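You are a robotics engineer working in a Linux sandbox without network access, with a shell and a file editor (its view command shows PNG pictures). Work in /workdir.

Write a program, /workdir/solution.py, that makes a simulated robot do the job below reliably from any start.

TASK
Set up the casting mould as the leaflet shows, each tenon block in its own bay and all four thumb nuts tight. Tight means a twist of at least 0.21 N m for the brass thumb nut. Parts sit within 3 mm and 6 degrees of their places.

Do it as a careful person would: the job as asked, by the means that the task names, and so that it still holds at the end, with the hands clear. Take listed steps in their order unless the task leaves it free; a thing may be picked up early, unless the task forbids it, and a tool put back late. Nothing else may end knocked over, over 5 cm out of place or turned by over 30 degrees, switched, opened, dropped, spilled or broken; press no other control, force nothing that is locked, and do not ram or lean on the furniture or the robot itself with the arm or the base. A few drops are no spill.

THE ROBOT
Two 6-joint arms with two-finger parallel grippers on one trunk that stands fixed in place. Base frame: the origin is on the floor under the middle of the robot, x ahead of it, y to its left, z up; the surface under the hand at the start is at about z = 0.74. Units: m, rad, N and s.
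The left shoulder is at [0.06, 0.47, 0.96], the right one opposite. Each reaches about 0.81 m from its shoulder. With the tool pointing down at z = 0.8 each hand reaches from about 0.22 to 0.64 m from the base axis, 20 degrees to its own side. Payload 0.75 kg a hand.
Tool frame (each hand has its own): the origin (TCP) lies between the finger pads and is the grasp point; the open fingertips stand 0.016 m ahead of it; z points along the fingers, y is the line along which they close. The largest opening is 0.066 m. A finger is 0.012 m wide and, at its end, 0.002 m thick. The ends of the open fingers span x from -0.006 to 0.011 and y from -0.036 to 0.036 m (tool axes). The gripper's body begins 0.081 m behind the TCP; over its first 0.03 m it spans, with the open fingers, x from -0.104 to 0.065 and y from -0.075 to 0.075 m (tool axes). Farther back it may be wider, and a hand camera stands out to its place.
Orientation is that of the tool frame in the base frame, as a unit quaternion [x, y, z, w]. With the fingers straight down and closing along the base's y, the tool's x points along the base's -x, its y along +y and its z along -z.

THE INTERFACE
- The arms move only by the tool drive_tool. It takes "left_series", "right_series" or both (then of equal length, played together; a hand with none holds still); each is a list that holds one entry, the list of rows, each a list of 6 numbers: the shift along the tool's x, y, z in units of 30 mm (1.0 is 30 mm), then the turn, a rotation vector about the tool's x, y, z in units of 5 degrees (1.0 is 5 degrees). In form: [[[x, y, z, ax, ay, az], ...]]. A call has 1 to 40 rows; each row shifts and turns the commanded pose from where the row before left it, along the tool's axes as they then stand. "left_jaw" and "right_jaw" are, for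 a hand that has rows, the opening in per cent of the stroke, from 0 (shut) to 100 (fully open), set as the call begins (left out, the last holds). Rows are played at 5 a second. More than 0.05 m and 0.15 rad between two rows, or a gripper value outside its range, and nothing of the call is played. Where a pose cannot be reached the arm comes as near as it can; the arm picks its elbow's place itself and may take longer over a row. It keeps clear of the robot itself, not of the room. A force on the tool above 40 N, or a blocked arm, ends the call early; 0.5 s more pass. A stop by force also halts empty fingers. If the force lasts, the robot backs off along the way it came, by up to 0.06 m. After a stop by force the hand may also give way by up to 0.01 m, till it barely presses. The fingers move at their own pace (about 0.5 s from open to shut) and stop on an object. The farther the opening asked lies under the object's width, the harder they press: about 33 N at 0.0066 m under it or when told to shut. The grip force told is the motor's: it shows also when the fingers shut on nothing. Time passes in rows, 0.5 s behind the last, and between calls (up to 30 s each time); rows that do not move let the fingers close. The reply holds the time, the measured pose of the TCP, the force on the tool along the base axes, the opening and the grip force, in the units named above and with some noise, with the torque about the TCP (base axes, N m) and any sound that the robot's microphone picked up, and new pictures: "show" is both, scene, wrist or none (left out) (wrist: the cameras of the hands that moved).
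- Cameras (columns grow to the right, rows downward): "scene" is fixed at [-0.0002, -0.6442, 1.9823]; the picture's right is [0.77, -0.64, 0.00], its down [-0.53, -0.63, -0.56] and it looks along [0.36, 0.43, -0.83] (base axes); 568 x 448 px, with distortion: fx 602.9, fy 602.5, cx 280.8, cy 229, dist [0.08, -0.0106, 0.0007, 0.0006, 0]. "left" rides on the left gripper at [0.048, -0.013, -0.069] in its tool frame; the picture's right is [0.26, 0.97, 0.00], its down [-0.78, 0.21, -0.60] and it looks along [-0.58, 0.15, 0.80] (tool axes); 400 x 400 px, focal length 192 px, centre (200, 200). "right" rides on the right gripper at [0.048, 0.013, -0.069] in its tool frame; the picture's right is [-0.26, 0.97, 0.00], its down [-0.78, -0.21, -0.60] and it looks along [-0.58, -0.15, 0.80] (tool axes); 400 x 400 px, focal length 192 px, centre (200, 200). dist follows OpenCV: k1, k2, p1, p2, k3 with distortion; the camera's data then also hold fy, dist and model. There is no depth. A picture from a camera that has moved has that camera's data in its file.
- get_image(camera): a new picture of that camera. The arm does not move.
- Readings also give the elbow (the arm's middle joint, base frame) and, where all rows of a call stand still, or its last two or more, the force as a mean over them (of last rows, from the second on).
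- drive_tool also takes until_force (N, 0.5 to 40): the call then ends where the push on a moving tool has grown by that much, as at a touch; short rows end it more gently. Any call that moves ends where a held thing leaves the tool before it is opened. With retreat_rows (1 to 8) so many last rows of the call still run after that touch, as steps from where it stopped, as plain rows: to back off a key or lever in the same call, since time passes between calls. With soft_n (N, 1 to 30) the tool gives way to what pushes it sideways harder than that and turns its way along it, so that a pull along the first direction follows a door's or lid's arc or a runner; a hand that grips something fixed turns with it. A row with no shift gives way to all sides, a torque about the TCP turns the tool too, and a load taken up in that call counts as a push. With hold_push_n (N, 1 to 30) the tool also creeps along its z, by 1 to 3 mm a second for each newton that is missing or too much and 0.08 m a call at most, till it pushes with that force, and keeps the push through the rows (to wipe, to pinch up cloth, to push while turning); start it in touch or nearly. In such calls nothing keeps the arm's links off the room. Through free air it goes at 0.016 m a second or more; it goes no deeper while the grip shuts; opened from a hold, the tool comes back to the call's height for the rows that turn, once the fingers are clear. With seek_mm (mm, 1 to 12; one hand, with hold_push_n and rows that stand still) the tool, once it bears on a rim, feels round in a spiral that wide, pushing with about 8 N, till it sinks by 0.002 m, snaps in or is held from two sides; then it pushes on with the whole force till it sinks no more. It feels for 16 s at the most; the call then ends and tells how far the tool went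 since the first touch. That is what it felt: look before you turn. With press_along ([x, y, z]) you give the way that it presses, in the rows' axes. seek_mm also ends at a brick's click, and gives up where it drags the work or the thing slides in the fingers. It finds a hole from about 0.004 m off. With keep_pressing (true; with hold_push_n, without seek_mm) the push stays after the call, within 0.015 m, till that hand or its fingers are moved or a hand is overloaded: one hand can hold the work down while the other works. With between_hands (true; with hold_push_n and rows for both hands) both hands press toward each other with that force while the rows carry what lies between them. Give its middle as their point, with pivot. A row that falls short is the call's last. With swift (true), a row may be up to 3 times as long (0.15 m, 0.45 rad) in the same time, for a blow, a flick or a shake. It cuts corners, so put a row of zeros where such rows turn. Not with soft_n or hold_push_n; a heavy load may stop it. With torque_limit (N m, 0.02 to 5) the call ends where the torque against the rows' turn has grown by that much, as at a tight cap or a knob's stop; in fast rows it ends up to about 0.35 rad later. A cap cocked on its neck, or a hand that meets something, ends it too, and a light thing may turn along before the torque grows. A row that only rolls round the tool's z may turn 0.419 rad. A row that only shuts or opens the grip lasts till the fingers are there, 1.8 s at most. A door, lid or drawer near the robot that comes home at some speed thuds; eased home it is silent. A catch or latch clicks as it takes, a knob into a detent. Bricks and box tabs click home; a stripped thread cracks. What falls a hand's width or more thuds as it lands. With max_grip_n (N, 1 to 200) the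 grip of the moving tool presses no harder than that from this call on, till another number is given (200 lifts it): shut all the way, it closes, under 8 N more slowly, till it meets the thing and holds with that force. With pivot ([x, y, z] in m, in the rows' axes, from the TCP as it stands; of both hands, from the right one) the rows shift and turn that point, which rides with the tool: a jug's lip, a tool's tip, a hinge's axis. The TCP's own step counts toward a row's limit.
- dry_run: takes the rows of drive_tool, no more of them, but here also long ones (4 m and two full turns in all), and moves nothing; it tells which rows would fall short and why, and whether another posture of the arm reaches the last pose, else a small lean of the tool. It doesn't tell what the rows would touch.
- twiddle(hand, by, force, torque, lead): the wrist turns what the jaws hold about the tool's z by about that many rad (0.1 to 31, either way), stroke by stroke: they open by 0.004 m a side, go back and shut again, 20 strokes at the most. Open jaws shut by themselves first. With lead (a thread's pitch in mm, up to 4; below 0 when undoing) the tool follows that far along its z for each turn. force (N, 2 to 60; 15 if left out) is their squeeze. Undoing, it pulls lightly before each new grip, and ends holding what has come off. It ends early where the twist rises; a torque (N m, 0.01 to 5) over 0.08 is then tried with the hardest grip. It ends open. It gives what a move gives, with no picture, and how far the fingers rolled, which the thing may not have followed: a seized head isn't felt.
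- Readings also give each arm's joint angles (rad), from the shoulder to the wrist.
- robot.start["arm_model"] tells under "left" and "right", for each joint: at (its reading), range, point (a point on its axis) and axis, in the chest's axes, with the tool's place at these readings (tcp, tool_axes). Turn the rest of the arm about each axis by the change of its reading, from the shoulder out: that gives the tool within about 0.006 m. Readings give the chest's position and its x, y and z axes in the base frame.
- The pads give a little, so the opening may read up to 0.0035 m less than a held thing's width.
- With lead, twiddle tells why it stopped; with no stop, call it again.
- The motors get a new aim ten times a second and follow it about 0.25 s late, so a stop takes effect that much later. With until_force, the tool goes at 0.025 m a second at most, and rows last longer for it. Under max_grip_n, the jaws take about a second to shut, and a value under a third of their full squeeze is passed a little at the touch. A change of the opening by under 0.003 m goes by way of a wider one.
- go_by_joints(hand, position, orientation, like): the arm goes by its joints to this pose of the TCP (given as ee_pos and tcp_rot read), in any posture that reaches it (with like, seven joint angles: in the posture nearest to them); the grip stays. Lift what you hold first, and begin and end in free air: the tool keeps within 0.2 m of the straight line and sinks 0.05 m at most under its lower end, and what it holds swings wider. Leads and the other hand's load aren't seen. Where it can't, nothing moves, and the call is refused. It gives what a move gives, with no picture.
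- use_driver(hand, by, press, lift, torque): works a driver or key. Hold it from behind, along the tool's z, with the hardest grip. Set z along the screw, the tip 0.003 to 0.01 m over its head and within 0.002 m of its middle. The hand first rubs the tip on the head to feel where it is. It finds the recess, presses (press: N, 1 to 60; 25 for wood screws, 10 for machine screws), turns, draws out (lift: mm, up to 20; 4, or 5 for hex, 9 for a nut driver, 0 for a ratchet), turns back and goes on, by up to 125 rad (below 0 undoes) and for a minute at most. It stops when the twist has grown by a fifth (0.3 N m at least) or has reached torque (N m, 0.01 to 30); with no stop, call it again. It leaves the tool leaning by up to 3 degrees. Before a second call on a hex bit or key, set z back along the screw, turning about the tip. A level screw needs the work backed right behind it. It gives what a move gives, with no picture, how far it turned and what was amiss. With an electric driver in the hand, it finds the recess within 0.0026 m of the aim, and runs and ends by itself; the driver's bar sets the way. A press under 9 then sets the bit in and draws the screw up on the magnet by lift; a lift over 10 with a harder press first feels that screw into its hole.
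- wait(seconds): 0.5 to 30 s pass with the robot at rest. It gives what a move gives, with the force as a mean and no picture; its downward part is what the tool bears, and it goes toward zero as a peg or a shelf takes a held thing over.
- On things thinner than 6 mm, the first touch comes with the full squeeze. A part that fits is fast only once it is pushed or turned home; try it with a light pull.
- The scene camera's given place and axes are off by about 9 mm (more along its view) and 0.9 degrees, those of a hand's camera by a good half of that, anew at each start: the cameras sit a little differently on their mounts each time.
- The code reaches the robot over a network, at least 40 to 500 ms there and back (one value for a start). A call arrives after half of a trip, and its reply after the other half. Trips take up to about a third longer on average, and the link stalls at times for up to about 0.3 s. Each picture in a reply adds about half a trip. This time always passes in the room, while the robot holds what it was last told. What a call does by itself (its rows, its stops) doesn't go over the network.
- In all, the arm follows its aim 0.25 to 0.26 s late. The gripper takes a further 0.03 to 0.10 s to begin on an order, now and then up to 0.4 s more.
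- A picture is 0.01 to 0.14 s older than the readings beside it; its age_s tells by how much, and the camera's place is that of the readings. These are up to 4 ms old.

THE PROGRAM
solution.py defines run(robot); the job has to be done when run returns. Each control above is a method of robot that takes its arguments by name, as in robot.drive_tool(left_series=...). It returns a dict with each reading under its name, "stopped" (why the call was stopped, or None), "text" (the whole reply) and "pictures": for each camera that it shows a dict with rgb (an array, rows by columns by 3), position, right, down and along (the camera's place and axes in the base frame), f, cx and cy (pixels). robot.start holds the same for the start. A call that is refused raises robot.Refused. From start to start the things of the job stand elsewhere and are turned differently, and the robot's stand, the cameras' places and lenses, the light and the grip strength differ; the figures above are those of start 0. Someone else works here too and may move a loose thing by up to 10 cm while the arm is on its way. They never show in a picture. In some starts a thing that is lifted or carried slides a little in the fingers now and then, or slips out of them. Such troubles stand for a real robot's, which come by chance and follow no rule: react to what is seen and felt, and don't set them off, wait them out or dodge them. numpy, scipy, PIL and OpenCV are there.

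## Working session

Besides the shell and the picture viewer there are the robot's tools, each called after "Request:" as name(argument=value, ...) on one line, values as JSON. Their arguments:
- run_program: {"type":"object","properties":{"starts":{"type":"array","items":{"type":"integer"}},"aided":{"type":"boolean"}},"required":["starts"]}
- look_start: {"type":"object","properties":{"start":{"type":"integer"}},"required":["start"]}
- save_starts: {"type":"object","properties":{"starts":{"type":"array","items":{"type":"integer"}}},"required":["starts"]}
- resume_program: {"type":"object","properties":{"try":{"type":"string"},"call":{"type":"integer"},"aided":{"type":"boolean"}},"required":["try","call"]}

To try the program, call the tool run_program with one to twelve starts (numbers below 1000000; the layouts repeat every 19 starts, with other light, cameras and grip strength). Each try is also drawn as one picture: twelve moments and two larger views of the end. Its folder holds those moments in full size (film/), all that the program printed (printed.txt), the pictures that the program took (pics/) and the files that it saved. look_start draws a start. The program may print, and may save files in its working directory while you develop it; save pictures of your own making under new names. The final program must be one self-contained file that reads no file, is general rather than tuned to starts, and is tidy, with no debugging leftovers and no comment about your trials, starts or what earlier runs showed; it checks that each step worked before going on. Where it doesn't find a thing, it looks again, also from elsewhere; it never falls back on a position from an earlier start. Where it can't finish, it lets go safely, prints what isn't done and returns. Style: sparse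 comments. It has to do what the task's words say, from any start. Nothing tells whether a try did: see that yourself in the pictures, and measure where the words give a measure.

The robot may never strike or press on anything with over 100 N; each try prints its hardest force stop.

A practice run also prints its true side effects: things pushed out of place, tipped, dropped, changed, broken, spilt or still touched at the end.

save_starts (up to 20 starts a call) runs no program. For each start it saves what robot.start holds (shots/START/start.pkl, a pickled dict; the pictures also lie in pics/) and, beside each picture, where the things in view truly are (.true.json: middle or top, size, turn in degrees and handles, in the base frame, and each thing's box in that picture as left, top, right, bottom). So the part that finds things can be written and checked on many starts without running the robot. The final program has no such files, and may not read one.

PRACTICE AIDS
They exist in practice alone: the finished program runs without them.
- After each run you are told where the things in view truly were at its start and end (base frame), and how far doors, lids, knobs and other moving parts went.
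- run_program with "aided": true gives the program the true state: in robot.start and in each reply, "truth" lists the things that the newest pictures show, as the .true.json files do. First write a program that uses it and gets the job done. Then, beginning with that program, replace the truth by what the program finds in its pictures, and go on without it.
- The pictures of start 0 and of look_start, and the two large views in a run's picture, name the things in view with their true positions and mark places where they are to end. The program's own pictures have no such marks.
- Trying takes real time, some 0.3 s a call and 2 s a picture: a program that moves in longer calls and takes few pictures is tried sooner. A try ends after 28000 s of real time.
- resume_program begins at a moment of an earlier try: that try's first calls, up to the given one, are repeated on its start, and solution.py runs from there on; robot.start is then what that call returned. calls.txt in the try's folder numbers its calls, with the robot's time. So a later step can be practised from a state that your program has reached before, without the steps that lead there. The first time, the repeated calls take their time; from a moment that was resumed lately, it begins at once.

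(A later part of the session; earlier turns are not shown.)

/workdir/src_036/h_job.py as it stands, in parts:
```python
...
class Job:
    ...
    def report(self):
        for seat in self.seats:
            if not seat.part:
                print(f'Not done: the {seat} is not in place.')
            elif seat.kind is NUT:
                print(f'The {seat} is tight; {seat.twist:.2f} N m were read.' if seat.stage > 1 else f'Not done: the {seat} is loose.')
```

Request:
run_program(starts=[57,59,61,62,64,66,68,70,71,72,73,74], aided=true)

```text
start 57: the program ran to its end; ended at 2383 s after 1059 calls; force stops 0; side effects: none; picture: runs/036_start57/film.png
truly, at the start (base frame, m): red tenon block middle [0.364, -0.402, 0.756], turned -94.0 degrees; green tenon block middle [0.306, -0.285, 0.756], turned -5.0 degrees; blue tenon block middle [0.551, -0.379, 0.762], turned -38.0 degrees; yellow end wall middle [0.691, 0.346, 0.763], turned -97.0 degrees; yellow end wall middle [0.628, 0.277, 0.775], turned -90.0 degrees; white bay wall middle [0.397, 0.277, 0.773], turned -90.0 degrees; white bay wall middle [0.442, 0.277, 0.773], turned -90.0 degrees; white bay wall middle [0.487, 0.277, 0.773], turned -90.0 degrees; white bay wall middle [0.532, 0.277, 0.773], turned -90.0 degrees; aluminium clamp bar middle [0.51, -0.127, 0.768], turned -90.0 degrees; aluminium clamp bar middle [0.51, -0.183, 0.768], turned -90.0 degrees; thick red washer middle [0.54, -0.438, 0.744], turned -108.0 degrees; thick red washer middle [0.581, -0.305, 0.756], turned -110.0 degrees; thick red washer middle [0.729, -0.25, 0.744], turned -62.0 degrees; thick red washer middle [0.754, -0.343, 0.744], turned -60.0 degrees; brass thumb nut middle [0.686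, -0.32, 0.748], turned -171.0 degrees
truly, at the end (base frame, m): red tenon block middle [0.448, 0.071, 0.785], turned 87.0 degrees; green tenon block middle [0.494, 0.069, 0.785], turned -92.0 degrees; blue tenon block middle [0.539, 0.067, 0.785], turned 88.0 degrees; yellow end wall middle [0.495, 0.105, 0.792], turned -2.0 degrees; yellow end wall middle [0.488, -0.06, 0.792], turned 178.0 degrees; white bay wall middle [0.56, 0.019, 0.795], turned -92.0 degrees; white bay wall middle [0.514, 0.021, 0.795], turned 88.0 degrees; white bay wall middle [0.423, 0.025, 0.795], turned -92.0 degrees; white bay wall middle [0.468, 0.023, 0.795], turned -92.0 degrees; aluminium clamp bar middle [0.494, 0.065, 0.822], turned -92.0 degrees; aluminium clamp bar middle [0.49, -0.02, 0.822], turned -92.0 degrees; thick red washer middle [0.589, 0.061, 0.832], turned 4.0 degrees; thick red washer middle [0.585, -0.023, 0.832], turned -149.0 degrees; thick red washer middle [0.395, -0.015, 0.832], turned -63.0 degrees; thick red washer middle [0.398, 0.068, 0.832], turned -49.0 degrees; brass thumb nut middle [0.394, -0.016, 0.845], turned -123.0 degrees
seated 19 stages [2, 2, 2, 2] troubles 3 cpu 113

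start 59: the program ran to its end; ended at 2173 s after 1045 calls; force stops 0; side effects: none; picture: runs/036_start59/film.png
truly, at the start (base frame, m): red tenon block middle [0.401, -0.195, 0.768], turned 93.0 degrees; green tenon block middle [0.46, -0.172, 0.768], turned -60.0 degrees; blue tenon block middle [0.701, -0.173, 0.756], turned -110.0 degrees; yellow end wall middle [0.581, 0.377, 0.775], turned -90.0 degrees; yellow end wall middle [0.629, 0.462, 0.775], turned -91.0 degrees; white bay wall middle [0.397, 0.377, 0.773], turned -90.0 degrees; white bay wall middle [0.442, 0.377, 0.773], turned -90.0 degrees; white bay wall middle [0.487, 0.377, 0.773], turned -90.0 degrees; white bay wall middle [0.532, 0.377, 0.773], turned -90.0 degrees; aluminium clamp bar middle [0.51, -0.027, 0.768], turned -90.0 degrees; aluminium clamp bar middle [0.562, -0.277, 0.746], turned 88.0 degrees; thick red washer middle [0.327, -0.14, 0.744], turned 8.0 degrees; thick red washer middle [0.539, -0.065, 0.756], turned -103.0 degrees; thick red washer middle [0.417, -0.097, 0.756], turned -11.0 degrees; thick red washer middle [0.564, -0.188, 0.756], turned -40.0 degrees; brass thumb nut middle [0.359, -0.024, 0.751], turned 128.0 degrees
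truly, at the end (base frame, m): red tenon block middle [0.45, 0.177, 0.785], turned 87.0 degrees; green tenon block middle [0.497, 0.175, 0.785], turned -93.0 degrees; blue tenon block middle [0.543, 0.172, 0.785], turned 87.0 degrees; yellow end wall middle [0.49, 0.046, 0.792], turned 177.0 degrees; yellow end wall middle [0.498, 0.211, 0.792], turned -3.0 degrees; white bay wall middle [0.563, 0.125, 0.795], turned 87.0 degrees; white bay wall middle [0.471, 0.129, 0.795], turned -93.0 degrees; white bay wall middle [0.425, 0.132, 0.795], turned -93.0 degrees; white bay wall middle [0.517, 0.127, 0.795], turned -93.0 degrees; aluminium clamp bar middle [0.496, 0.17, 0.822], turned -93.0 degrees; aluminium clamp bar middle [0.492, 0.087, 0.822], turned -93.0 degrees; thick red washer middle [0.592, 0.166, 0.832], turned 41.0 degrees; thick red washer middle [0.4, 0.175, 0.833], turned 113.0 degrees; thick red washer middle [0.587, 0.082, 0.832], turned 1.0 degrees; thick red washer middle [0.396, 0.091, 0.832], turned -1.0 degrees; brass thumb nut middle [0.592, 0.166, 0.845], turned -138.0 degrees
seated 19 stages [2, 2, 2, 2] troubles 1 cpu 131

start 61: the program ran to its end; ended at 2355 s after 1167 calls; force stops 0; side effects: none; picture: runs/036_start61/film.png
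truly, at the start (base frame, m): red tenon block middle [0.35, -0.262, 0.756], turned 158.0 degrees; green tenon block middle [0.425, -0.238, 0.768], turned -82.0 degrees; blue tenon block middle [0.561, -0.252, 0.768], turned -113.0 degrees; yellow end wall middle [0.631, 0.277, 0.775], turned -90.0 degrees; yellow end wall middle [0.678, 0.277, 0.775], turned -90.0 degrees; white bay wall middle [0.447, 0.277, 0.773], turned -90.0 degrees; white bay wall middle [0.492, 0.277, 0.773], turned -90.0 degrees; white bay wall middle [0.537, 0.277, 0.773], turned -90.0 degrees; white bay wall middle [0.582, 0.277, 0.773], turned -90.0 degrees; aluminium clamp bar middle [0.56, -0.127, 0.768], turned -90.0 degrees; aluminium clamp bar middle [0.665, -0.415, 0.746], turned -85.0 degrees; thick red washer middle [0.411, -0.355, 0.75], turned -130.0 degrees; thick red washer middle [0.326, -0.161, 0.744], turned 98.0 degrees; thick red washer middle [0.534, -0.173, 0.756], turned -130.0 degrees; thick red washer middle [0.337, 0.018, 0.744], turned 109.0 degrees; brass thumb nut middle [0.734, -0.262, 0.748], turned -41.0 degrees
truly, at the end (base frame, m): red tenon block middle [0.497, 0.069, 0.785], turned -92.0 degrees; green tenon block middle [0.543, 0.067, 0.785], turned -92.0 degrees; blue tenon block middle [0.589, 0.065, 0.785], turned -92.0 degrees; yellow end wall middle [0.537, -0.062, 0.792], turned 178.0 degrees; yellow end wall middle [0.544, 0.104, 0.792], turned -2.0 degrees; white bay wall middle [0.61, 0.017, 0.795], turned -92.0 degrees; white bay wall middle [0.472, 0.023, 0.795], turned -92.0 degrees; white bay wall middle [0.518, 0.021, 0.795], turned -92.0 degrees; white bay wall middle [0.564, 0.02, 0.795], turned -92.0 degrees; aluminium clamp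 bar middle [0.543, 0.063, 0.822], turned -93.0 degrees; aluminium clamp bar middle [0.539, -0.02, 0.822], turned -92.0 degrees; thick red washer middle [0.635, -0.025, 0.832], turned 103.0 degrees; thick red washer middle [0.638, 0.06, 0.832], turned 144.0 degrees; thick red washer middle [0.443, -0.017, 0.832], turned -122.0 degrees; thick red washer middle [0.446, 0.067, 0.833], turned 112.0 degrees; brass thumb nut middle [0.443, -0.017, 0.844], turned 137.0 degrees
seated 19 stages [2, 2, 2, 2] troubles 2 cpu 107

start 62: the program ran to its end; ended at 2715 s after 1137 calls; force stops 0; side effects: none; picture: runs/036_start62/film.png
truly, at the start (base frame, m): red tenon block middle [0.424, -0.304, 0.756], turned 106.0 degrees; green tenon block middle [0.602, -0.299, 0.756], turned -129.0 degrees; blue tenon block middle [0.569, -0.199, 0.768], turned -168.0 degrees; yellow end wall middle [0.673, 0.186, 0.763], turned -93.0 degrees; yellow end wall middle [0.702, 0.443, 0.763], turned 69.0 degrees; white bay wall middle [0.397, 0.377, 0.773], turned -90.0 degrees; white bay wall middle [0.442, 0.377, 0.773], turned -90.0 degrees; white bay wall middle [0.487, 0.377, 0.773], turned -90.0 degrees; white bay wall middle [0.532, 0.377, 0.773], turned -90.0 degrees; aluminium clamp bar middle [0.268, -0.085, 0.746], turned 164.0 degrees; aluminium clamp bar middle [0.51, -0.083, 0.768], turned -90.0 degrees; thick red washer middle [0.498, -0.126, 0.756], turned -110.0 degrees; thick red washer middle [0.632, -0.234, 0.756], turned 160.0 degrees; thick red washer middle [0.724, -0.197, 0.744], turned -12.0 degrees; thick red washer middle [0.542, -0.269, 0.744], turned -44.0 degrees; brass thumb nut middle [0.32, -0.263, 0.748], turned -111.0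 degrees
truly, at the end (base frame, m): red tenon block middle [0.451, 0.174, 0.785], turned 90.0 degrees; green tenon block middle [0.497, 0.174, 0.785], turned 90.0 degrees; blue tenon block middle [0.543, 0.174, 0.785], turned 90.0 degrees; yellow end wall middle [0.497, 0.21, 0.792], turned 0.0 degrees; yellow end wall middle [0.496, 0.045, 0.792], turned 180.0 degrees; white bay wall middle [0.565, 0.127, 0.795], turned 90.0 degrees; white bay wall middle [0.473, 0.128, 0.795], turned -90.0 degrees; white bay wall middle [0.428, 0.127, 0.795], turned -90.0 degrees; white bay wall middle [0.519, 0.127, 0.795], turned -90.0 degrees; aluminium clamp bar middle [0.496, 0.169, 0.822], turned -90.0 degrees; aluminium clamp bar middle [0.495, 0.086, 0.822], turned 90.0 degrees; thick red washer middle [0.592, 0.17, 0.832], turned -47.0 degrees; thick red washer middle [0.401, 0.17, 0.832], turned -113.0 degrees; thick red washer middle [0.4, 0.086, 0.833], turned 59.0 degrees; thick red washer middle [0.591, 0.086, 0.832], turned -17.0 degrees; brass thumb nut middle [0.4, 0.086, 0.845], turned -151.0 degrees
seated 19 stages [2, 2, 2, 2] troubles 2 cpu 144

start 64: the program ran to its end; ended at 2267 s after 1120 calls; force stops 0; side effects: none; picture: runs/036_start64/film.png
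truly, at the start (base frame, m): red tenon block middle [0.378, -0.036, 0.756], turned 110.0 degrees; green tenon block middle [0.738, -0.293, 0.756], turned -76.0 degrees; blue tenon block middle [0.373, -0.219, 0.756], turned -4.0 degrees; yellow end wall middle [0.631, 0.277, 0.775], turned -90.0 degrees; yellow end wall middle [0.678, 0.277, 0.775], turned -90.0 degrees; white bay wall middle [0.447, 0.277, 0.773], turned -90.0 degrees; white bay wall middle [0.492, 0.277, 0.773], turned -90.0 degrees; white bay wall middle [0.537, 0.277, 0.773], turned -90.0 degrees; white bay wall middle [0.582, 0.277, 0.773], turned -90.0 degrees; aluminium clamp bar middle [0.56, -0.127, 0.768], turned -90.0 degrees; aluminium clamp bar middle [0.56, -0.183, 0.768], turned -90.0 degrees; thick red washer middle [0.504, -0.446, 0.744], turned 161.0 degrees; thick red washer middle [0.338, -0.346, 0.744], turned -175.0 degrees; thick red washer middle [0.599, -0.268, 0.756], turned 48.0 degrees; thick red washer middle [0.537, -0.387, 0.744], turned 57.0 degrees; brass thumb nut middle [0.372, -0.142, 0.748], turned 172.0 degrees
truly, at the end (base frame, m): red tenon block middle [0.494, 0.069, 0.785], turned 87.0 degrees; green tenon block middle [0.54, 0.067, 0.785], turned -93.0 degrees; blue tenon block middle [0.585, 0.065, 0.785], turned 87.0 degrees; yellow end wall middle [0.533, -0.062, 0.792], turned 177.0 degrees; yellow end wall middle [0.541, 0.104, 0.792], turned -3.0 degrees; white bay wall middle [0.605, 0.017, 0.795], turned -93.0 degrees; white bay wall middle [0.56, 0.019, 0.795], turned -93.0 degrees; white bay wall middle [0.514, 0.021, 0.795], turned -93.0 degrees; white bay wall middle [0.468, 0.024, 0.795], turned -93.0 degrees; aluminium clamp bar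 middle [0.535, -0.021, 0.822], turned -93.0 degrees; aluminium clamp bar middle [0.539, 0.062, 0.822], turned 87.0 degrees; thick red washer middle [0.443, 0.068, 0.833], turned 139.0 degrees; thick red washer middle [0.439, -0.016, 0.832], turned -17.0 degrees; thick red washer middle [0.63, -0.025, 0.832], turned -15.0 degrees; thick red washer middle [0.635, 0.059, 0.832], turned 84.0 degrees; brass thumb nut middle [0.439, -0.016, 0.845], turned 110.0 degrees
seated 19 stages [2, 2, 2, 2] troubles 0 cpu 119

start 66: the program ran to its end; ended at 2625 s after 1258 calls; force stops 0; side effects: none; picture: runs/036_start66/film.png
truly, at the start (base frame, m): red tenon block middle [0.498, -0.389, 0.756], turned 122.0 degrees; green tenon block middle [0.354, -0.167, 0.756], turned -18.0 degrees; blue tenon block middle [0.553, -0.26, 0.768], turned -25.0 degrees; yellow end wall middle [0.631, 0.277, 0.775], turned -90.0 degrees; yellow end wall middle [0.678, 0.277, 0.775], turned -90.0 degrees; white bay wall middle [0.447, 0.277, 0.773], turned -90.0 degrees; white bay wall middle [0.492, 0.277, 0.773], turned -90.0 degrees; white bay wall middle [0.537, 0.277, 0.773], turned -90.0 degrees; white bay wall middle [0.582, 0.277, 0.773], turned -90.0 degrees; aluminium clamp bar middle [0.56, -0.127, 0.768], turned -90.0 degrees; aluminium clamp bar middle [0.56, -0.183, 0.768], turned -90.0 degrees; thick red washer middle [0.616, -0.266, 0.756], turned -166.0 degrees; thick red washer middle [0.65, -0.429, 0.744], turned -178.0 degrees; thick red washer middle [0.619, -0.355, 0.756], turned 3.0 degrees; thick red washer middle [0.704, -0.418, 0.744], turned -29.0 degrees; brass thumb nut middle [0.76, -0.331, 0.748], turned 38.0 degrees
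truly, at the end (base frame, m): red tenon block middle [0.501, 0.066, 0.785], turned -92.0 degrees; green tenon block middle [0.546, 0.065, 0.785], turned 88.0 degrees; blue tenon block middle [0.592, 0.063, 0.785], turned 88.0 degrees; yellow end wall middle [0.541, -0.065, 0.792], turned 178.0 degrees; yellow end wall middle [0.547, 0.101, 0.792], turned -2.0 degrees; white bay wall middle [0.613, 0.015, 0.795], turned -92.0 degrees; white bay wall middle [0.567, 0.017, 0.795], turned -92.0 degrees; white bay wall middle [0.521, 0.019, 0.795], turned -92.0 degrees; white bay wall middle [0.475, 0.02, 0.795], turned -92.0 degrees; aluminium clamp bar middle [0.542, -0.023, 0.822], turned -92.0 degrees; aluminium clamp bar middle [0.546, 0.06, 0.822], turned 87.0 degrees; thick red washer middle [0.45, 0.064, 0.832], turned 172.0 degrees; thick red washer middle [0.447, -0.019, 0.832], turned -140.0 degrees; thick red washer middle [0.642, 0.057, 0.832], turned 11.0 degrees; brass thumb nut middle [0.447, -0.02, 0.845], turned 102.0 degrees; brass thumb nut middle [0.45, 0.064, 0.844], turned 96.0 degrees
seated 19 stages [2, 2, 2, 2] troubles 2 cpu 189

start 68: the program ran to its end; ended at 2804 s after 1270 calls; force stops 1, the hardest at 40 N; side effects: none; picture: runs/036_start68/film.png
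truly, at the start (base frame, m): red tenon block middle [0.534, -0.243, 0.768], turned -61.0 degrees; green tenon block middle [0.366, -0.164, 0.756], turned -8.0 degrees; blue tenon block middle [0.456, -0.249, 0.768], turned -7.0 degrees; yellow end wall middle [0.631, 0.277, 0.775], turned -90.0 degrees; yellow end wall middle [0.678, 0.277, 0.775], turned -90.0 degrees; white bay wall middle [0.447, 0.277, 0.773], turned -90.0 degrees; white bay wall middle [0.492, 0.277, 0.773], turned -90.0 degrees; white bay wall middle [0.537, 0.277, 0.773], turned -90.0 degrees; white bay wall middle [0.582, 0.277, 0.773], turned -90.0 degrees; aluminium clamp bar middle [0.56, -0.127, 0.768], turned -90.0 degrees; aluminium clamp bar middle [0.56, -0.183, 0.768], turned -90.0 degrees; thick red washer middle [0.61, -0.418, 0.744], turned 44.0 degrees; thick red washer middle [0.603, -0.225, 0.756], turned 40.0 degrees; thick red washer middle [0.515, -0.436, 0.744], turned 92.0 degrees; thick red washer middle [0.411, -0.181, 0.751], turned 90.0 degrees; brass thumb nut middle [0.711, -0.383, 0.748], turned 50.0 degrees
truly, at the end (base frame, m): red tenon block middle [0.494, 0.073, 0.785], turned 84.0 degrees; green tenon block middle [0.539, 0.069, 0.785], turned 84.0 degrees; blue tenon block middle [0.584, 0.065, 0.785], turned 84.0 degrees; yellow end wall middle [0.526, -0.06, 0.792], turned 174.0 degrees; yellow end wall middle [0.542, 0.105, 0.792], turned -6.0 degrees; white bay wall middle [0.603, 0.016, 0.795], turned -96.0 degrees; white bay wall middle [0.512, 0.025, 0.795], turned 84.0 degrees; white bay wall middle [0.557, 0.02, 0.795], turned -96.0 degrees; white bay wall middle [0.466, 0.029, 0.795], turned -96.0 degrees; aluminium clamp bar middle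 [0.53, -0.018, 0.822], turned -96.0 degrees; aluminium clamp bar middle [0.538, 0.065, 0.822], turned 84.0 degrees; thick red washer middle [0.435, -0.009, 0.832], turned 96.0 degrees; thick red washer middle [0.443, 0.075, 0.832], turned 104.0 degrees; thick red washer middle [0.633, 0.056, 0.832], turned 161.0 degrees; thick red washer middle [0.626, -0.027, 0.832], turned -91.0 degrees; brass thumb nut middle [0.626, -0.028, 0.845], turned 10.0 degrees
seated 19 stages [2, 2, 2, 2] troubles 2 cpu 140

start 70: the program ran to its end; ended at 2464 s after 1222 calls; force stops 0; side effects: none; picture: runs/036_start70/film.png
truly, at the start (base frame, m): red tenon block middle [0.713, -0.224, 0.756], turned -160.0 degrees; green tenon block middle [0.54, -0.23, 0.768], turned 176.0 degrees; blue tenon block middle [0.318, -0.261, 0.756], turned -46.0 degrees; yellow end wall middle [0.581, 0.327, 0.775], turned -90.0 degrees; yellow end wall middle [0.628, 0.327, 0.775], turned -90.0 degrees; white bay wall middle [0.397, 0.327, 0.773], turned -90.0 degrees; white bay wall middle [0.442, 0.327, 0.773], turned -90.0 degrees; white bay wall middle [0.487, 0.327, 0.773], turned -90.0 degrees; white bay wall middle [0.532, 0.327, 0.773], turned -90.0 degrees; aluminium clamp bar middle [0.51, -0.077, 0.768], turned -90.0 degrees; aluminium clamp bar middle [0.51, -0.133, 0.768], turned -90.0 degrees; thick red washer middle [0.432, -0.316, 0.751], turned 36.0 degrees; thick red washer middle [0.614, -0.297, 0.756], turned 99.0 degrees; thick red washer middle [0.53, -0.35, 0.744], turned 48.0 degrees; thick red washer middle [0.356, -0.026, 0.744], turned -29.0 degrees; brass thumb nut middle [0.338, -0.091, 0.748], turned 36.0 degrees
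truly, at the end (base frame, m): red tenon block middle [0.447, 0.13, 0.785], turned 90.0 degrees; green tenon block middle [0.493, 0.13, 0.785], turned -90.0 degrees; blue tenon block middle [0.538, 0.13, 0.785], turned 89.0 degrees; yellow end wall middle [0.492, 0.001, 0.792], turned 180.0 degrees; yellow end wall middle [0.493, 0.166, 0.792], turned 0.0 degrees; white bay wall middle [0.423, 0.084, 0.795], turned -90.0 degrees; white bay wall middle [0.561, 0.083, 0.795], turned -90.0 degrees; white bay wall middle [0.47, 0.084, 0.795], turned -90.0 degrees; white bay wall middle [0.516, 0.083, 0.795], turned -90.0 degrees; aluminium clamp bar middle [0.492, 0.126, 0.822], turned -91.0 degrees; aluminium clamp bar middle [0.493, 0.042, 0.822], turned -90.0 degrees; thick red washer middle [0.588, 0.041, 0.832], turned -152.0 degrees; thick red washer middle [0.397, 0.127, 0.832], turned 91.0 degrees; thick red washer middle [0.396, 0.042, 0.832], turned 45.0 degrees; thick red washer middle [0.588, 0.125, 0.832], turned -45.0 degrees; brass thumb nut middle [0.588, 0.125, 0.845], turned 13.0 degrees
seated 19 stages [2, 2, 2, 2] troubles 2 cpu 111

start 71: the program ran to its end; ended at 3066 s after 1593 calls; force stops 0; side effects: none; picture: runs/036_start71/film.png
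truly, at the start (base frame, m): red tenon block middle [0.506, -0.404, 0.756], turned -29.0 degrees; green tenon block middle [0.353, -0.104, 0.756], turned -70.0 degrees; blue tenon block middle [0.4, -0.28, 0.763], turned -170.0 degrees; yellow end wall middle [0.631, 0.277, 0.775], turned -90.0 degrees; yellow end wall middle [0.678, 0.277, 0.775], turned -90.0 degrees; white bay wall middle [0.447, 0.277, 0.773], turned -90.0 degrees; white bay wall middle [0.492, 0.277, 0.773], turned -90.0 degrees; white bay wall middle [0.537, 0.277, 0.773], turned -90.0 degrees; white bay wall middle [0.582, 0.277, 0.773], turned -90.0 degrees; aluminium clamp bar middle [0.56, -0.127, 0.768], turned -90.0 degrees; aluminium clamp bar middle [0.56, -0.183, 0.768], turned -90.0 degrees; thick red washer middle [0.306, -0.176, 0.744], turned 87.0 degrees; thick red washer middle [0.578, -0.291, 0.756], turned -145.0 degrees; thick red washer middle [0.518, -0.265, 0.756], turned -106.0 degrees; thick red washer middle [0.405, -0.078, 0.744], turned -88.0 degrees; brass thumb nut middle [0.473, -0.327, 0.76], turned 81.0 degrees
truly, at the end (base frame, m): red tenon block middle [0.5, 0.064, 0.785], turned 89.0 degrees; green tenon block middle [0.546, 0.063, 0.785], turned -91.0 degrees; blue tenon block middle [0.591, 0.063, 0.785], turned 89.0 degrees; yellow end wall middle [0.544, -0.066, 0.792], turned 180.0 degrees; yellow end wall middle [0.546, 0.1, 0.792], turned 0.0 degrees; white bay wall middle [0.614, 0.016, 0.795], turned -91.0 degrees; white bay wall middle [0.568, 0.017, 0.795], turned -91.0 degrees; white bay wall middle [0.522, 0.017, 0.795], turned -91.0 degrees; white bay wall middle [0.476, 0.018, 0.795], turned -91.0 degrees; aluminium clamp bar middle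 [0.546, 0.059, 0.822], turned -91.0 degrees; aluminium clamp bar middle [0.543, -0.025, 0.822], turned -91.0 degrees; thick red washer middle [0.641, 0.059, 0.832], turned 161.0 degrees; thick red washer middle [0.64, -0.025, 0.832], turned -32.0 degrees; thick red washer middle [0.448, -0.024, 0.832], turned -121.0 degrees; thick red washer middle [0.449, 0.06, 0.832], turned -71.0 degrees; brass thumb nut middle [0.448, -0.024, 0.845], turned 53.0 degrees
seated 19 stages [2, 2, 2, 2] troubles 4 cpu 152

start 72: the program ran to its end; ended at 2241 s after 1024 calls; force stops 0; side effects: none; picture: runs/036_start72/film.png
truly, at the start (base frame, m): red tenon block middle [0.331, -0.261, 0.756], turned 15.0 degrees; green tenon block middle [0.59, -0.303, 0.756], turned -156.0 degrees; blue tenon block middle [0.446, -0.281, 0.762], turned 124.0 degrees; yellow end wall middle [0.581, 0.377, 0.775], turned -90.0 degrees; yellow end wall middle [0.628, 0.377, 0.775], turned -90.0 degrees; white bay wall middle [0.397, 0.377, 0.773], turned -90.0 degrees; white bay wall middle [0.442, 0.377, 0.773], turned -90.0 degrees; white bay wall middle [0.487, 0.377, 0.773], turned -90.0 degrees; white bay wall middle [0.532, 0.377, 0.773], turned -90.0 degrees; aluminium clamp bar middle [0.51, -0.027, 0.768], turned -90.0 degrees; aluminium clamp bar middle [0.51, -0.083, 0.768], turned -90.0 degrees; thick red washer middle [0.584, -0.253, 0.756], turned -2.0 degrees; thick red washer middle [0.627, -0.185, 0.756], turned 145.0 degrees; thick red washer middle [0.446, -0.19, 0.756], turned 170.0 degrees; thick red washer middle [0.409, -0.149, 0.756], turned -40.0 degrees; brass thumb nut middle [0.68, -0.155, 0.748], turned -165.0 degrees
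truly, at the end (base frame, m): red tenon block middle [0.447, 0.169, 0.785], turned 90.0 degrees; green tenon block middle [0.492, 0.17, 0.785], turned -91.0 degrees; blue tenon block middle [0.539, 0.169, 0.785], turned -90.0 degrees; yellow end wall middle [0.492, 0.04, 0.792], turned 180.0 degrees; yellow end wall middle [0.492, 0.206, 0.792], turned 0.0 degrees; white bay wall middle [0.561, 0.123, 0.795], turned 90.0 degrees; white bay wall middle [0.469, 0.122, 0.795], turned -90.0 degrees; white bay wall middle [0.423, 0.122, 0.795], turned -90.0 degrees; white bay wall middle [0.515, 0.122, 0.795], turned -90.0 degrees; aluminium clamp bar middle [0.493, 0.165, 0.822], turned -90.0 degrees; aluminium clamp bar middle [0.491, 0.082, 0.822], turned 90.0 degrees; thick red washer middle [0.396, 0.165, 0.832], turned 71.0 degrees; thick red washer middle [0.396, 0.082, 0.832], turned 157.0 degrees; thick red washer middle [0.588, 0.081, 0.832], turned -71.0 degrees; thick red washer middle [0.588, 0.165, 0.832], turned -49.0 degrees; brass thumb nut middle [0.674, -0.142, 0.748], turned 169.0 degrees
seated 18 stages [1, 1, 1, 0] troubles 11 cpu 399

start 73: the program ran to its end; ended at 2464 s after 1177 calls; force stops 1, the hardest at 40 N; side effects: none; picture: runs/036_start73/film.png
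truly, at the start (base frame, m): red tenon block middle [0.35, -0.256, 0.763], turned 141.0 degrees; green tenon block middle [0.525, -0.394, 0.756], turned -29.0 degrees; blue tenon block middle [0.335, -0.376, 0.756], turned 88.0 degrees; yellow end wall middle [0.581, 0.277, 0.775], turned -90.0 degrees; yellow end wall middle [0.628, 0.277, 0.775], turned -90.0 degrees; white bay wall middle [0.397, 0.277, 0.773], turned -90.0 degrees; white bay wall middle [0.442, 0.277, 0.773], turned -90.0 degrees; white bay wall middle [0.487, 0.277, 0.773], turned -90.0 degrees; white bay wall middle [0.532, 0.277, 0.773], turned -90.0 degrees; aluminium clamp bar middle [0.353, -0.105, 0.746], turned 0.0 degrees; aluminium clamp bar middle [0.51, -0.183, 0.768], turned -90.0 degrees; thick red washer middle [0.704, -0.314, 0.744], turned -84.0 degrees; thick red washer middle [0.422, -0.413, 0.744], turned 53.0 degrees; thick red washer middle [0.28, -0.046, 0.744], turned 24.0 degrees; thick red washer middle [0.481, -0.341, 0.756], turned 171.0 degrees; brass thumb nut middle [0.627, -0.241, 0.76], turned -134.0 degrees
truly, at the end (base frame, m): red tenon block middle [0.447, 0.067, 0.785], turned 89.0 degrees; green tenon block middle [0.493, 0.066, 0.785], turned -91.0 degrees; blue tenon block middle [0.539, 0.065, 0.785], turned -91.0 degrees; yellow end wall middle [0.491, -0.063, 0.792], turned 179.0 degrees; yellow end wall middle [0.494, 0.102, 0.792], turned -1.0 degrees; white bay wall middle [0.423, 0.02, 0.795], turned -91.0 degrees; white bay wall middle [0.515, 0.019, 0.795], turned 89.0 degrees; white bay wall middle [0.469, 0.02, 0.795], turned -91.0 degrees; white bay wall middle [0.561, 0.019, 0.795], turned -91.0 degrees; aluminium clamp bar middle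 [0.491, -0.022, 0.822], turned -91.0 degrees; aluminium clamp bar middle [0.492, 0.061, 0.822], turned -91.0 degrees; thick red washer middle [0.396, -0.02, 0.833], turned -23.0 degrees; thick red washer middle [0.588, 0.061, 0.832], turned 93.0 degrees; thick red washer middle [0.587, -0.023, 0.832], turned 147.0 degrees; brass thumb nut middle [0.587, -0.024, 0.845], turned -106.0 degrees; brass thumb nut middle [0.395, -0.021, 0.845], turned -79.0 degrees
seated 19 stages [2, 2, 2, 2] troubles 6 cpu 181

start 74: the program ran to its end; ended at 2708 s after 1400 calls; force stops 3, the hardest at 40 N; side effects: none; picture: runs/036_start74/film.png
truly, at the start (base frame, m): red tenon block middle [0.371, -0.052, 0.756], turned 75.0 degrees; green tenon block middle [0.479, -0.282, 0.768], turned -176.0 degrees; blue tenon block middle [0.74, -0.277, 0.756], turned 164.0 degrees; yellow end wall middle [0.631, 0.277, 0.775], turned -90.0 degrees; yellow end wall middle [0.739, 0.328, 0.763], turned 98.0 degrees; white bay wall middle [0.447, 0.277, 0.773], turned -90.0 degrees; white bay wall middle [0.492, 0.277, 0.773], turned -90.0 degrees; white bay wall middle [0.537, 0.277, 0.773], turned -90.0 degrees; white bay wall middle [0.582, 0.277, 0.773], turned -90.0 degrees; aluminium clamp bar middle [0.56, -0.127, 0.768], turned -90.0 degrees; aluminium clamp bar middle [0.56, -0.183, 0.768], turned -90.0 degrees; thick red washer middle [0.545, -0.403, 0.744], turned -176.0 degrees; thick red washer middle [0.641, -0.351, 0.756], turned 87.0 degrees; thick red washer middle [0.552, -0.225, 0.756], turned -149.0 degrees; thick red washer middle [0.483, -0.373, 0.744], turned -87.0 degrees; brass thumb nut middle [0.374, -0.269, 0.748], turned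 93.0 degrees
truly, at the end (base frame, m): yellow end wall middle [0.515, -0.071, 0.792], turned 171.0 degrees; yellow end wall middle [0.541, 0.093, 0.792], turned -9.0 degrees; white bay wall middle [0.596, 0.0, 0.795], turned -99.0 degrees; aluminium clamp bar middle [0.521, -0.03, 0.822], turned -99.0 degrees; aluminium clamp bar middle [0.535, 0.053, 0.822], turned 81.0 degrees; thick red washer middle [0.629, 0.038, 0.832], turned -159.0 degrees; thick red washer middle [0.615, -0.045, 0.832], turned 165.0 degrees; brass thumb nut middle [0.616, -0.045, 0.844], turned 166.0 degrees; brass thumb nut middle [0.629, 0.038, 0.844], turned -54.0 degrees
seated 19 stages [2, 2, 2, 2] troubles 8 cpu 168
```

```bash
cd /workdir; for s in 57 59 61 62 64 66 68 70 71 72 73 74; do echo "== $s"; grep "TROUBLE\|NOT SEATED\|PRINT\|SHOVE" runs/036_start$s/trace.txt | cut -c1-150 | sed 's/ mm on the plate//;s/The thumb nut at//;s/N m were read//' | awk '/PRINT/{p=p" "$0;next}{print}END{gsub(/[0-9]+ t[0-9]+ PRINT/,"",p);print p}'; done
```

```text
== 57
963 t2188 TROUBLE the right arm stopped in row 7 (right hand): the torque grew by the amount asked
1016 t2295 TROUBLE the left arm stopped in row 6 (left hand): the torque grew by the amount asked; 
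1055 t2374 TROUBLE the right arm stopped in row 7 (right hand): the torque grew by the amount asked
   (96, 42) is tight; 0.29 .   (96, -42) is tight; 0.30 .   (-96, 42) is tight; 0.28 .   (-96, -42) is tight; 0.28 .
== 59
335 t578 plan clamp bar [67.0, -399.0, -6.0] tilt0 right c18.0 lean5 [-4.0, -19.0, 6.0] SHOVE[-1.0, -30.0, 0.0] o66
913 t1929 TROUBLE the left arm stopped in row 6 (left hand): the torque grew by the amount asked; 
   (96, 42) is tight; 0.53 .   (96, -42) is tight; 0.51 .   (-96, 42) is tight; 0.37 .   (-96, -42) is tight; 0.37 .
== 61
1071 t2174 TROUBLE the right arm stopped in row 6 (right hand): the torque grew by the amount asked
1163 t2346 TROUBLE the right arm stopped in row 8 (right hand): the torque grew by the amount asked
   (96, 42) is tight; 0.29 .   (96, -42) is tight; 0.35 .   (-96, 42) is tight; 0.41 .   (-96, -42) is tight; 0.33 .
== 62
1055 t2541 TROUBLE the left arm stopped in row 6 (left hand): the torque grew by the amount asked; 
1131 t2702 TROUBLE the left arm stopped in row 7 (left hand): the torque grew by the amount asked; 
   (96, 42) is tight; 0.33 .   (96, -42) is tight; 0.27 .   (-96, 42) is tight; 0.28 .   (-96, -42) is tight; 0.32 .
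== 64
   (96, 42) is tight; 0.37 .   (96, -42) is tight; 0.45 .   (-96, 42) is tight; 0.34 .   (-96, -42) is tight; 0.35 .
== 66
1107 t2346 TROUBLE the left arm stopped in row 8 (left hand): the torque grew by the amount asked; 
1254 t2617 TROUBLE the right arm stopped in row 8 (right hand): the torque grew by the amount asked
   (96, 42) is tight; 0.27 .   (96, -42) is tight; 0.44 .   (-96, 42) is tight; 0.48 .   (-96, -42) is tight; 0.27 .
== 68
534 t1022 TROUBLE the left arm stopped in row 9 (left hand): FORCE 40 N (the readings are from aft
1266 t2794 TROUBLE the right arm stopped in row 7 (right hand): the torque grew by the amount asked
   (96, 42) is tight; 0.48 .   (96, -42) is tight; 0.45 .   (-96, 42) is tight; 0.33 .   (-96, -42) is tight; 0.28 .
== 70
69 t122 TROUBLE the blue tenon block cannot be put in as it is held
217 t381  NOT SEATED red tenon block at (-46, 47) [0.47, 0.54][0.79, 0.88] [0.6, -1.4, 3.9][-2.0, -13.1, -0.9] fit0.54
228 t397 TROUBLE the left arm stopped in row 7 (left hand): the held thing left the tool; the com
   (96, 42) is tight; 0.30 .   (96, -42) is tight; 0.14 .   (-96, 42) is tight; 0.22 .   (-96, -42) is tight; 0.23 .
== 71
137 t231 TROUBLE the blue tenon block does not go in
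427 t705 TROUBLE the end wall does not go in
556 t886 TROUBLE the end wall does not go in
1532 t2955 TROUBLE the right arm stopped in row 7 (right hand): the torque grew by the amount asked
   (96, 42) is tight; 0.41 .   (96, -42) is tight; 0.23 .   (-96, 42) is tight; 0.36 .   (-96, -42) is tight; 0.27 .
== 72
154 t250 TROUBLE the end wall has slipped out of the fingers
812 t1620 TROUBLE the fingers did not close on the thumb nut
835 t1699 TROUBLE the thumb nut is not where it seemed to be
866 t1792 TROUBLE the fingers did not close on the thumb nut
887 t1867 TROUBLE the thumb nut is not where it seemed to be
919 t1950 TROUBLE the fingers did not close on the thumb nut
938 t2021 TROUBLE the thumb nut is not where it seemed to be
958 t2070 TROUBLE the fingers did not close on the thumb nut
976 t2117 TROUBLE the fingers did not close on the thumb nut
995 t2165 TROUBLE the fingers did not close on the thumb nut
1014 t2220 TROUBLE the fingers did not close on the thumb nut
  Not done: the thumb nut at (96, 42) is loose.  Not done: the thumb nut at (96, -42) is loose.  Not done: the thumb nut at (-96, 42) is loose.  Not done: the thumb nut at (-96, -42) is not in place.
== 73
183 t317 TROUBLE the end wall has slipped out of the fingers
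204 t382 TROUBLE the fingers did not close on the end wall
288 t558 TROUBLE the left arm stopped in row 8 (left hand): the held thing left the tool; the com
443 t811 plan clamp bar [-142.0, -127.0, -6.0] tilt0 right c18.0 lean5 [-118.0, -6.0, 3.0] SHOVE[-16.0, 58.0, 0.0] o0
494 t916 TROUBLE the left arm stopped in row 1 (left hand): FORCE 40 N (the readings are from aft
928 t1913 TROUBLE the right arm stopped in row 9 (right hand): the held thing left the tool; the c
1042 t2228 TROUBLE the left arm stopped in row 8 (left hand): the torque grew by the amount asked; 
   (96, 42) is tight; 0.27 .   (96, -42) is tight; 0.11 .   (-96, 42) is tight; 0.36 .   (-96, -42) is tight; 0.31 .
== 74
36 t59 TROUBLE the right arm stopped in row 5 (right hand): the held thing left the tool; the c
483 t836 TROUBLE the left arm stopped in row 14 (left hand): FORCE 40 N (the readings are from af
502 t859 TROUBLE the left arm stopped in row 16 (left hand): FORCE 40 N (the readings are from af
644 t1038 TROUBLE the left arm stopped in row 9 (left hand): the held thing left the tool; the com
798 t1412 TROUBLE the right arm stopped in row 13 (right hand): FORCE 40 N (the readings are from 
1264 t2459 TROUBLE the right arm stopped in row 8 (right hand): the torque grew by the amount asked
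1357 t2631 TROUBLE the right arm stopped in row 8 (right hand): the torque grew by the amount asked
1396 t2700 TROUBLE the right arm stopped in row 7 (right hand): the torque grew by the amount asked
   (96, 42) is tight; 0.42 .   (96, -42) is tight; 0.35 .   (-96, 42) is tight; 0.35 .   (-96, -42) is tight; 0.35 .
```

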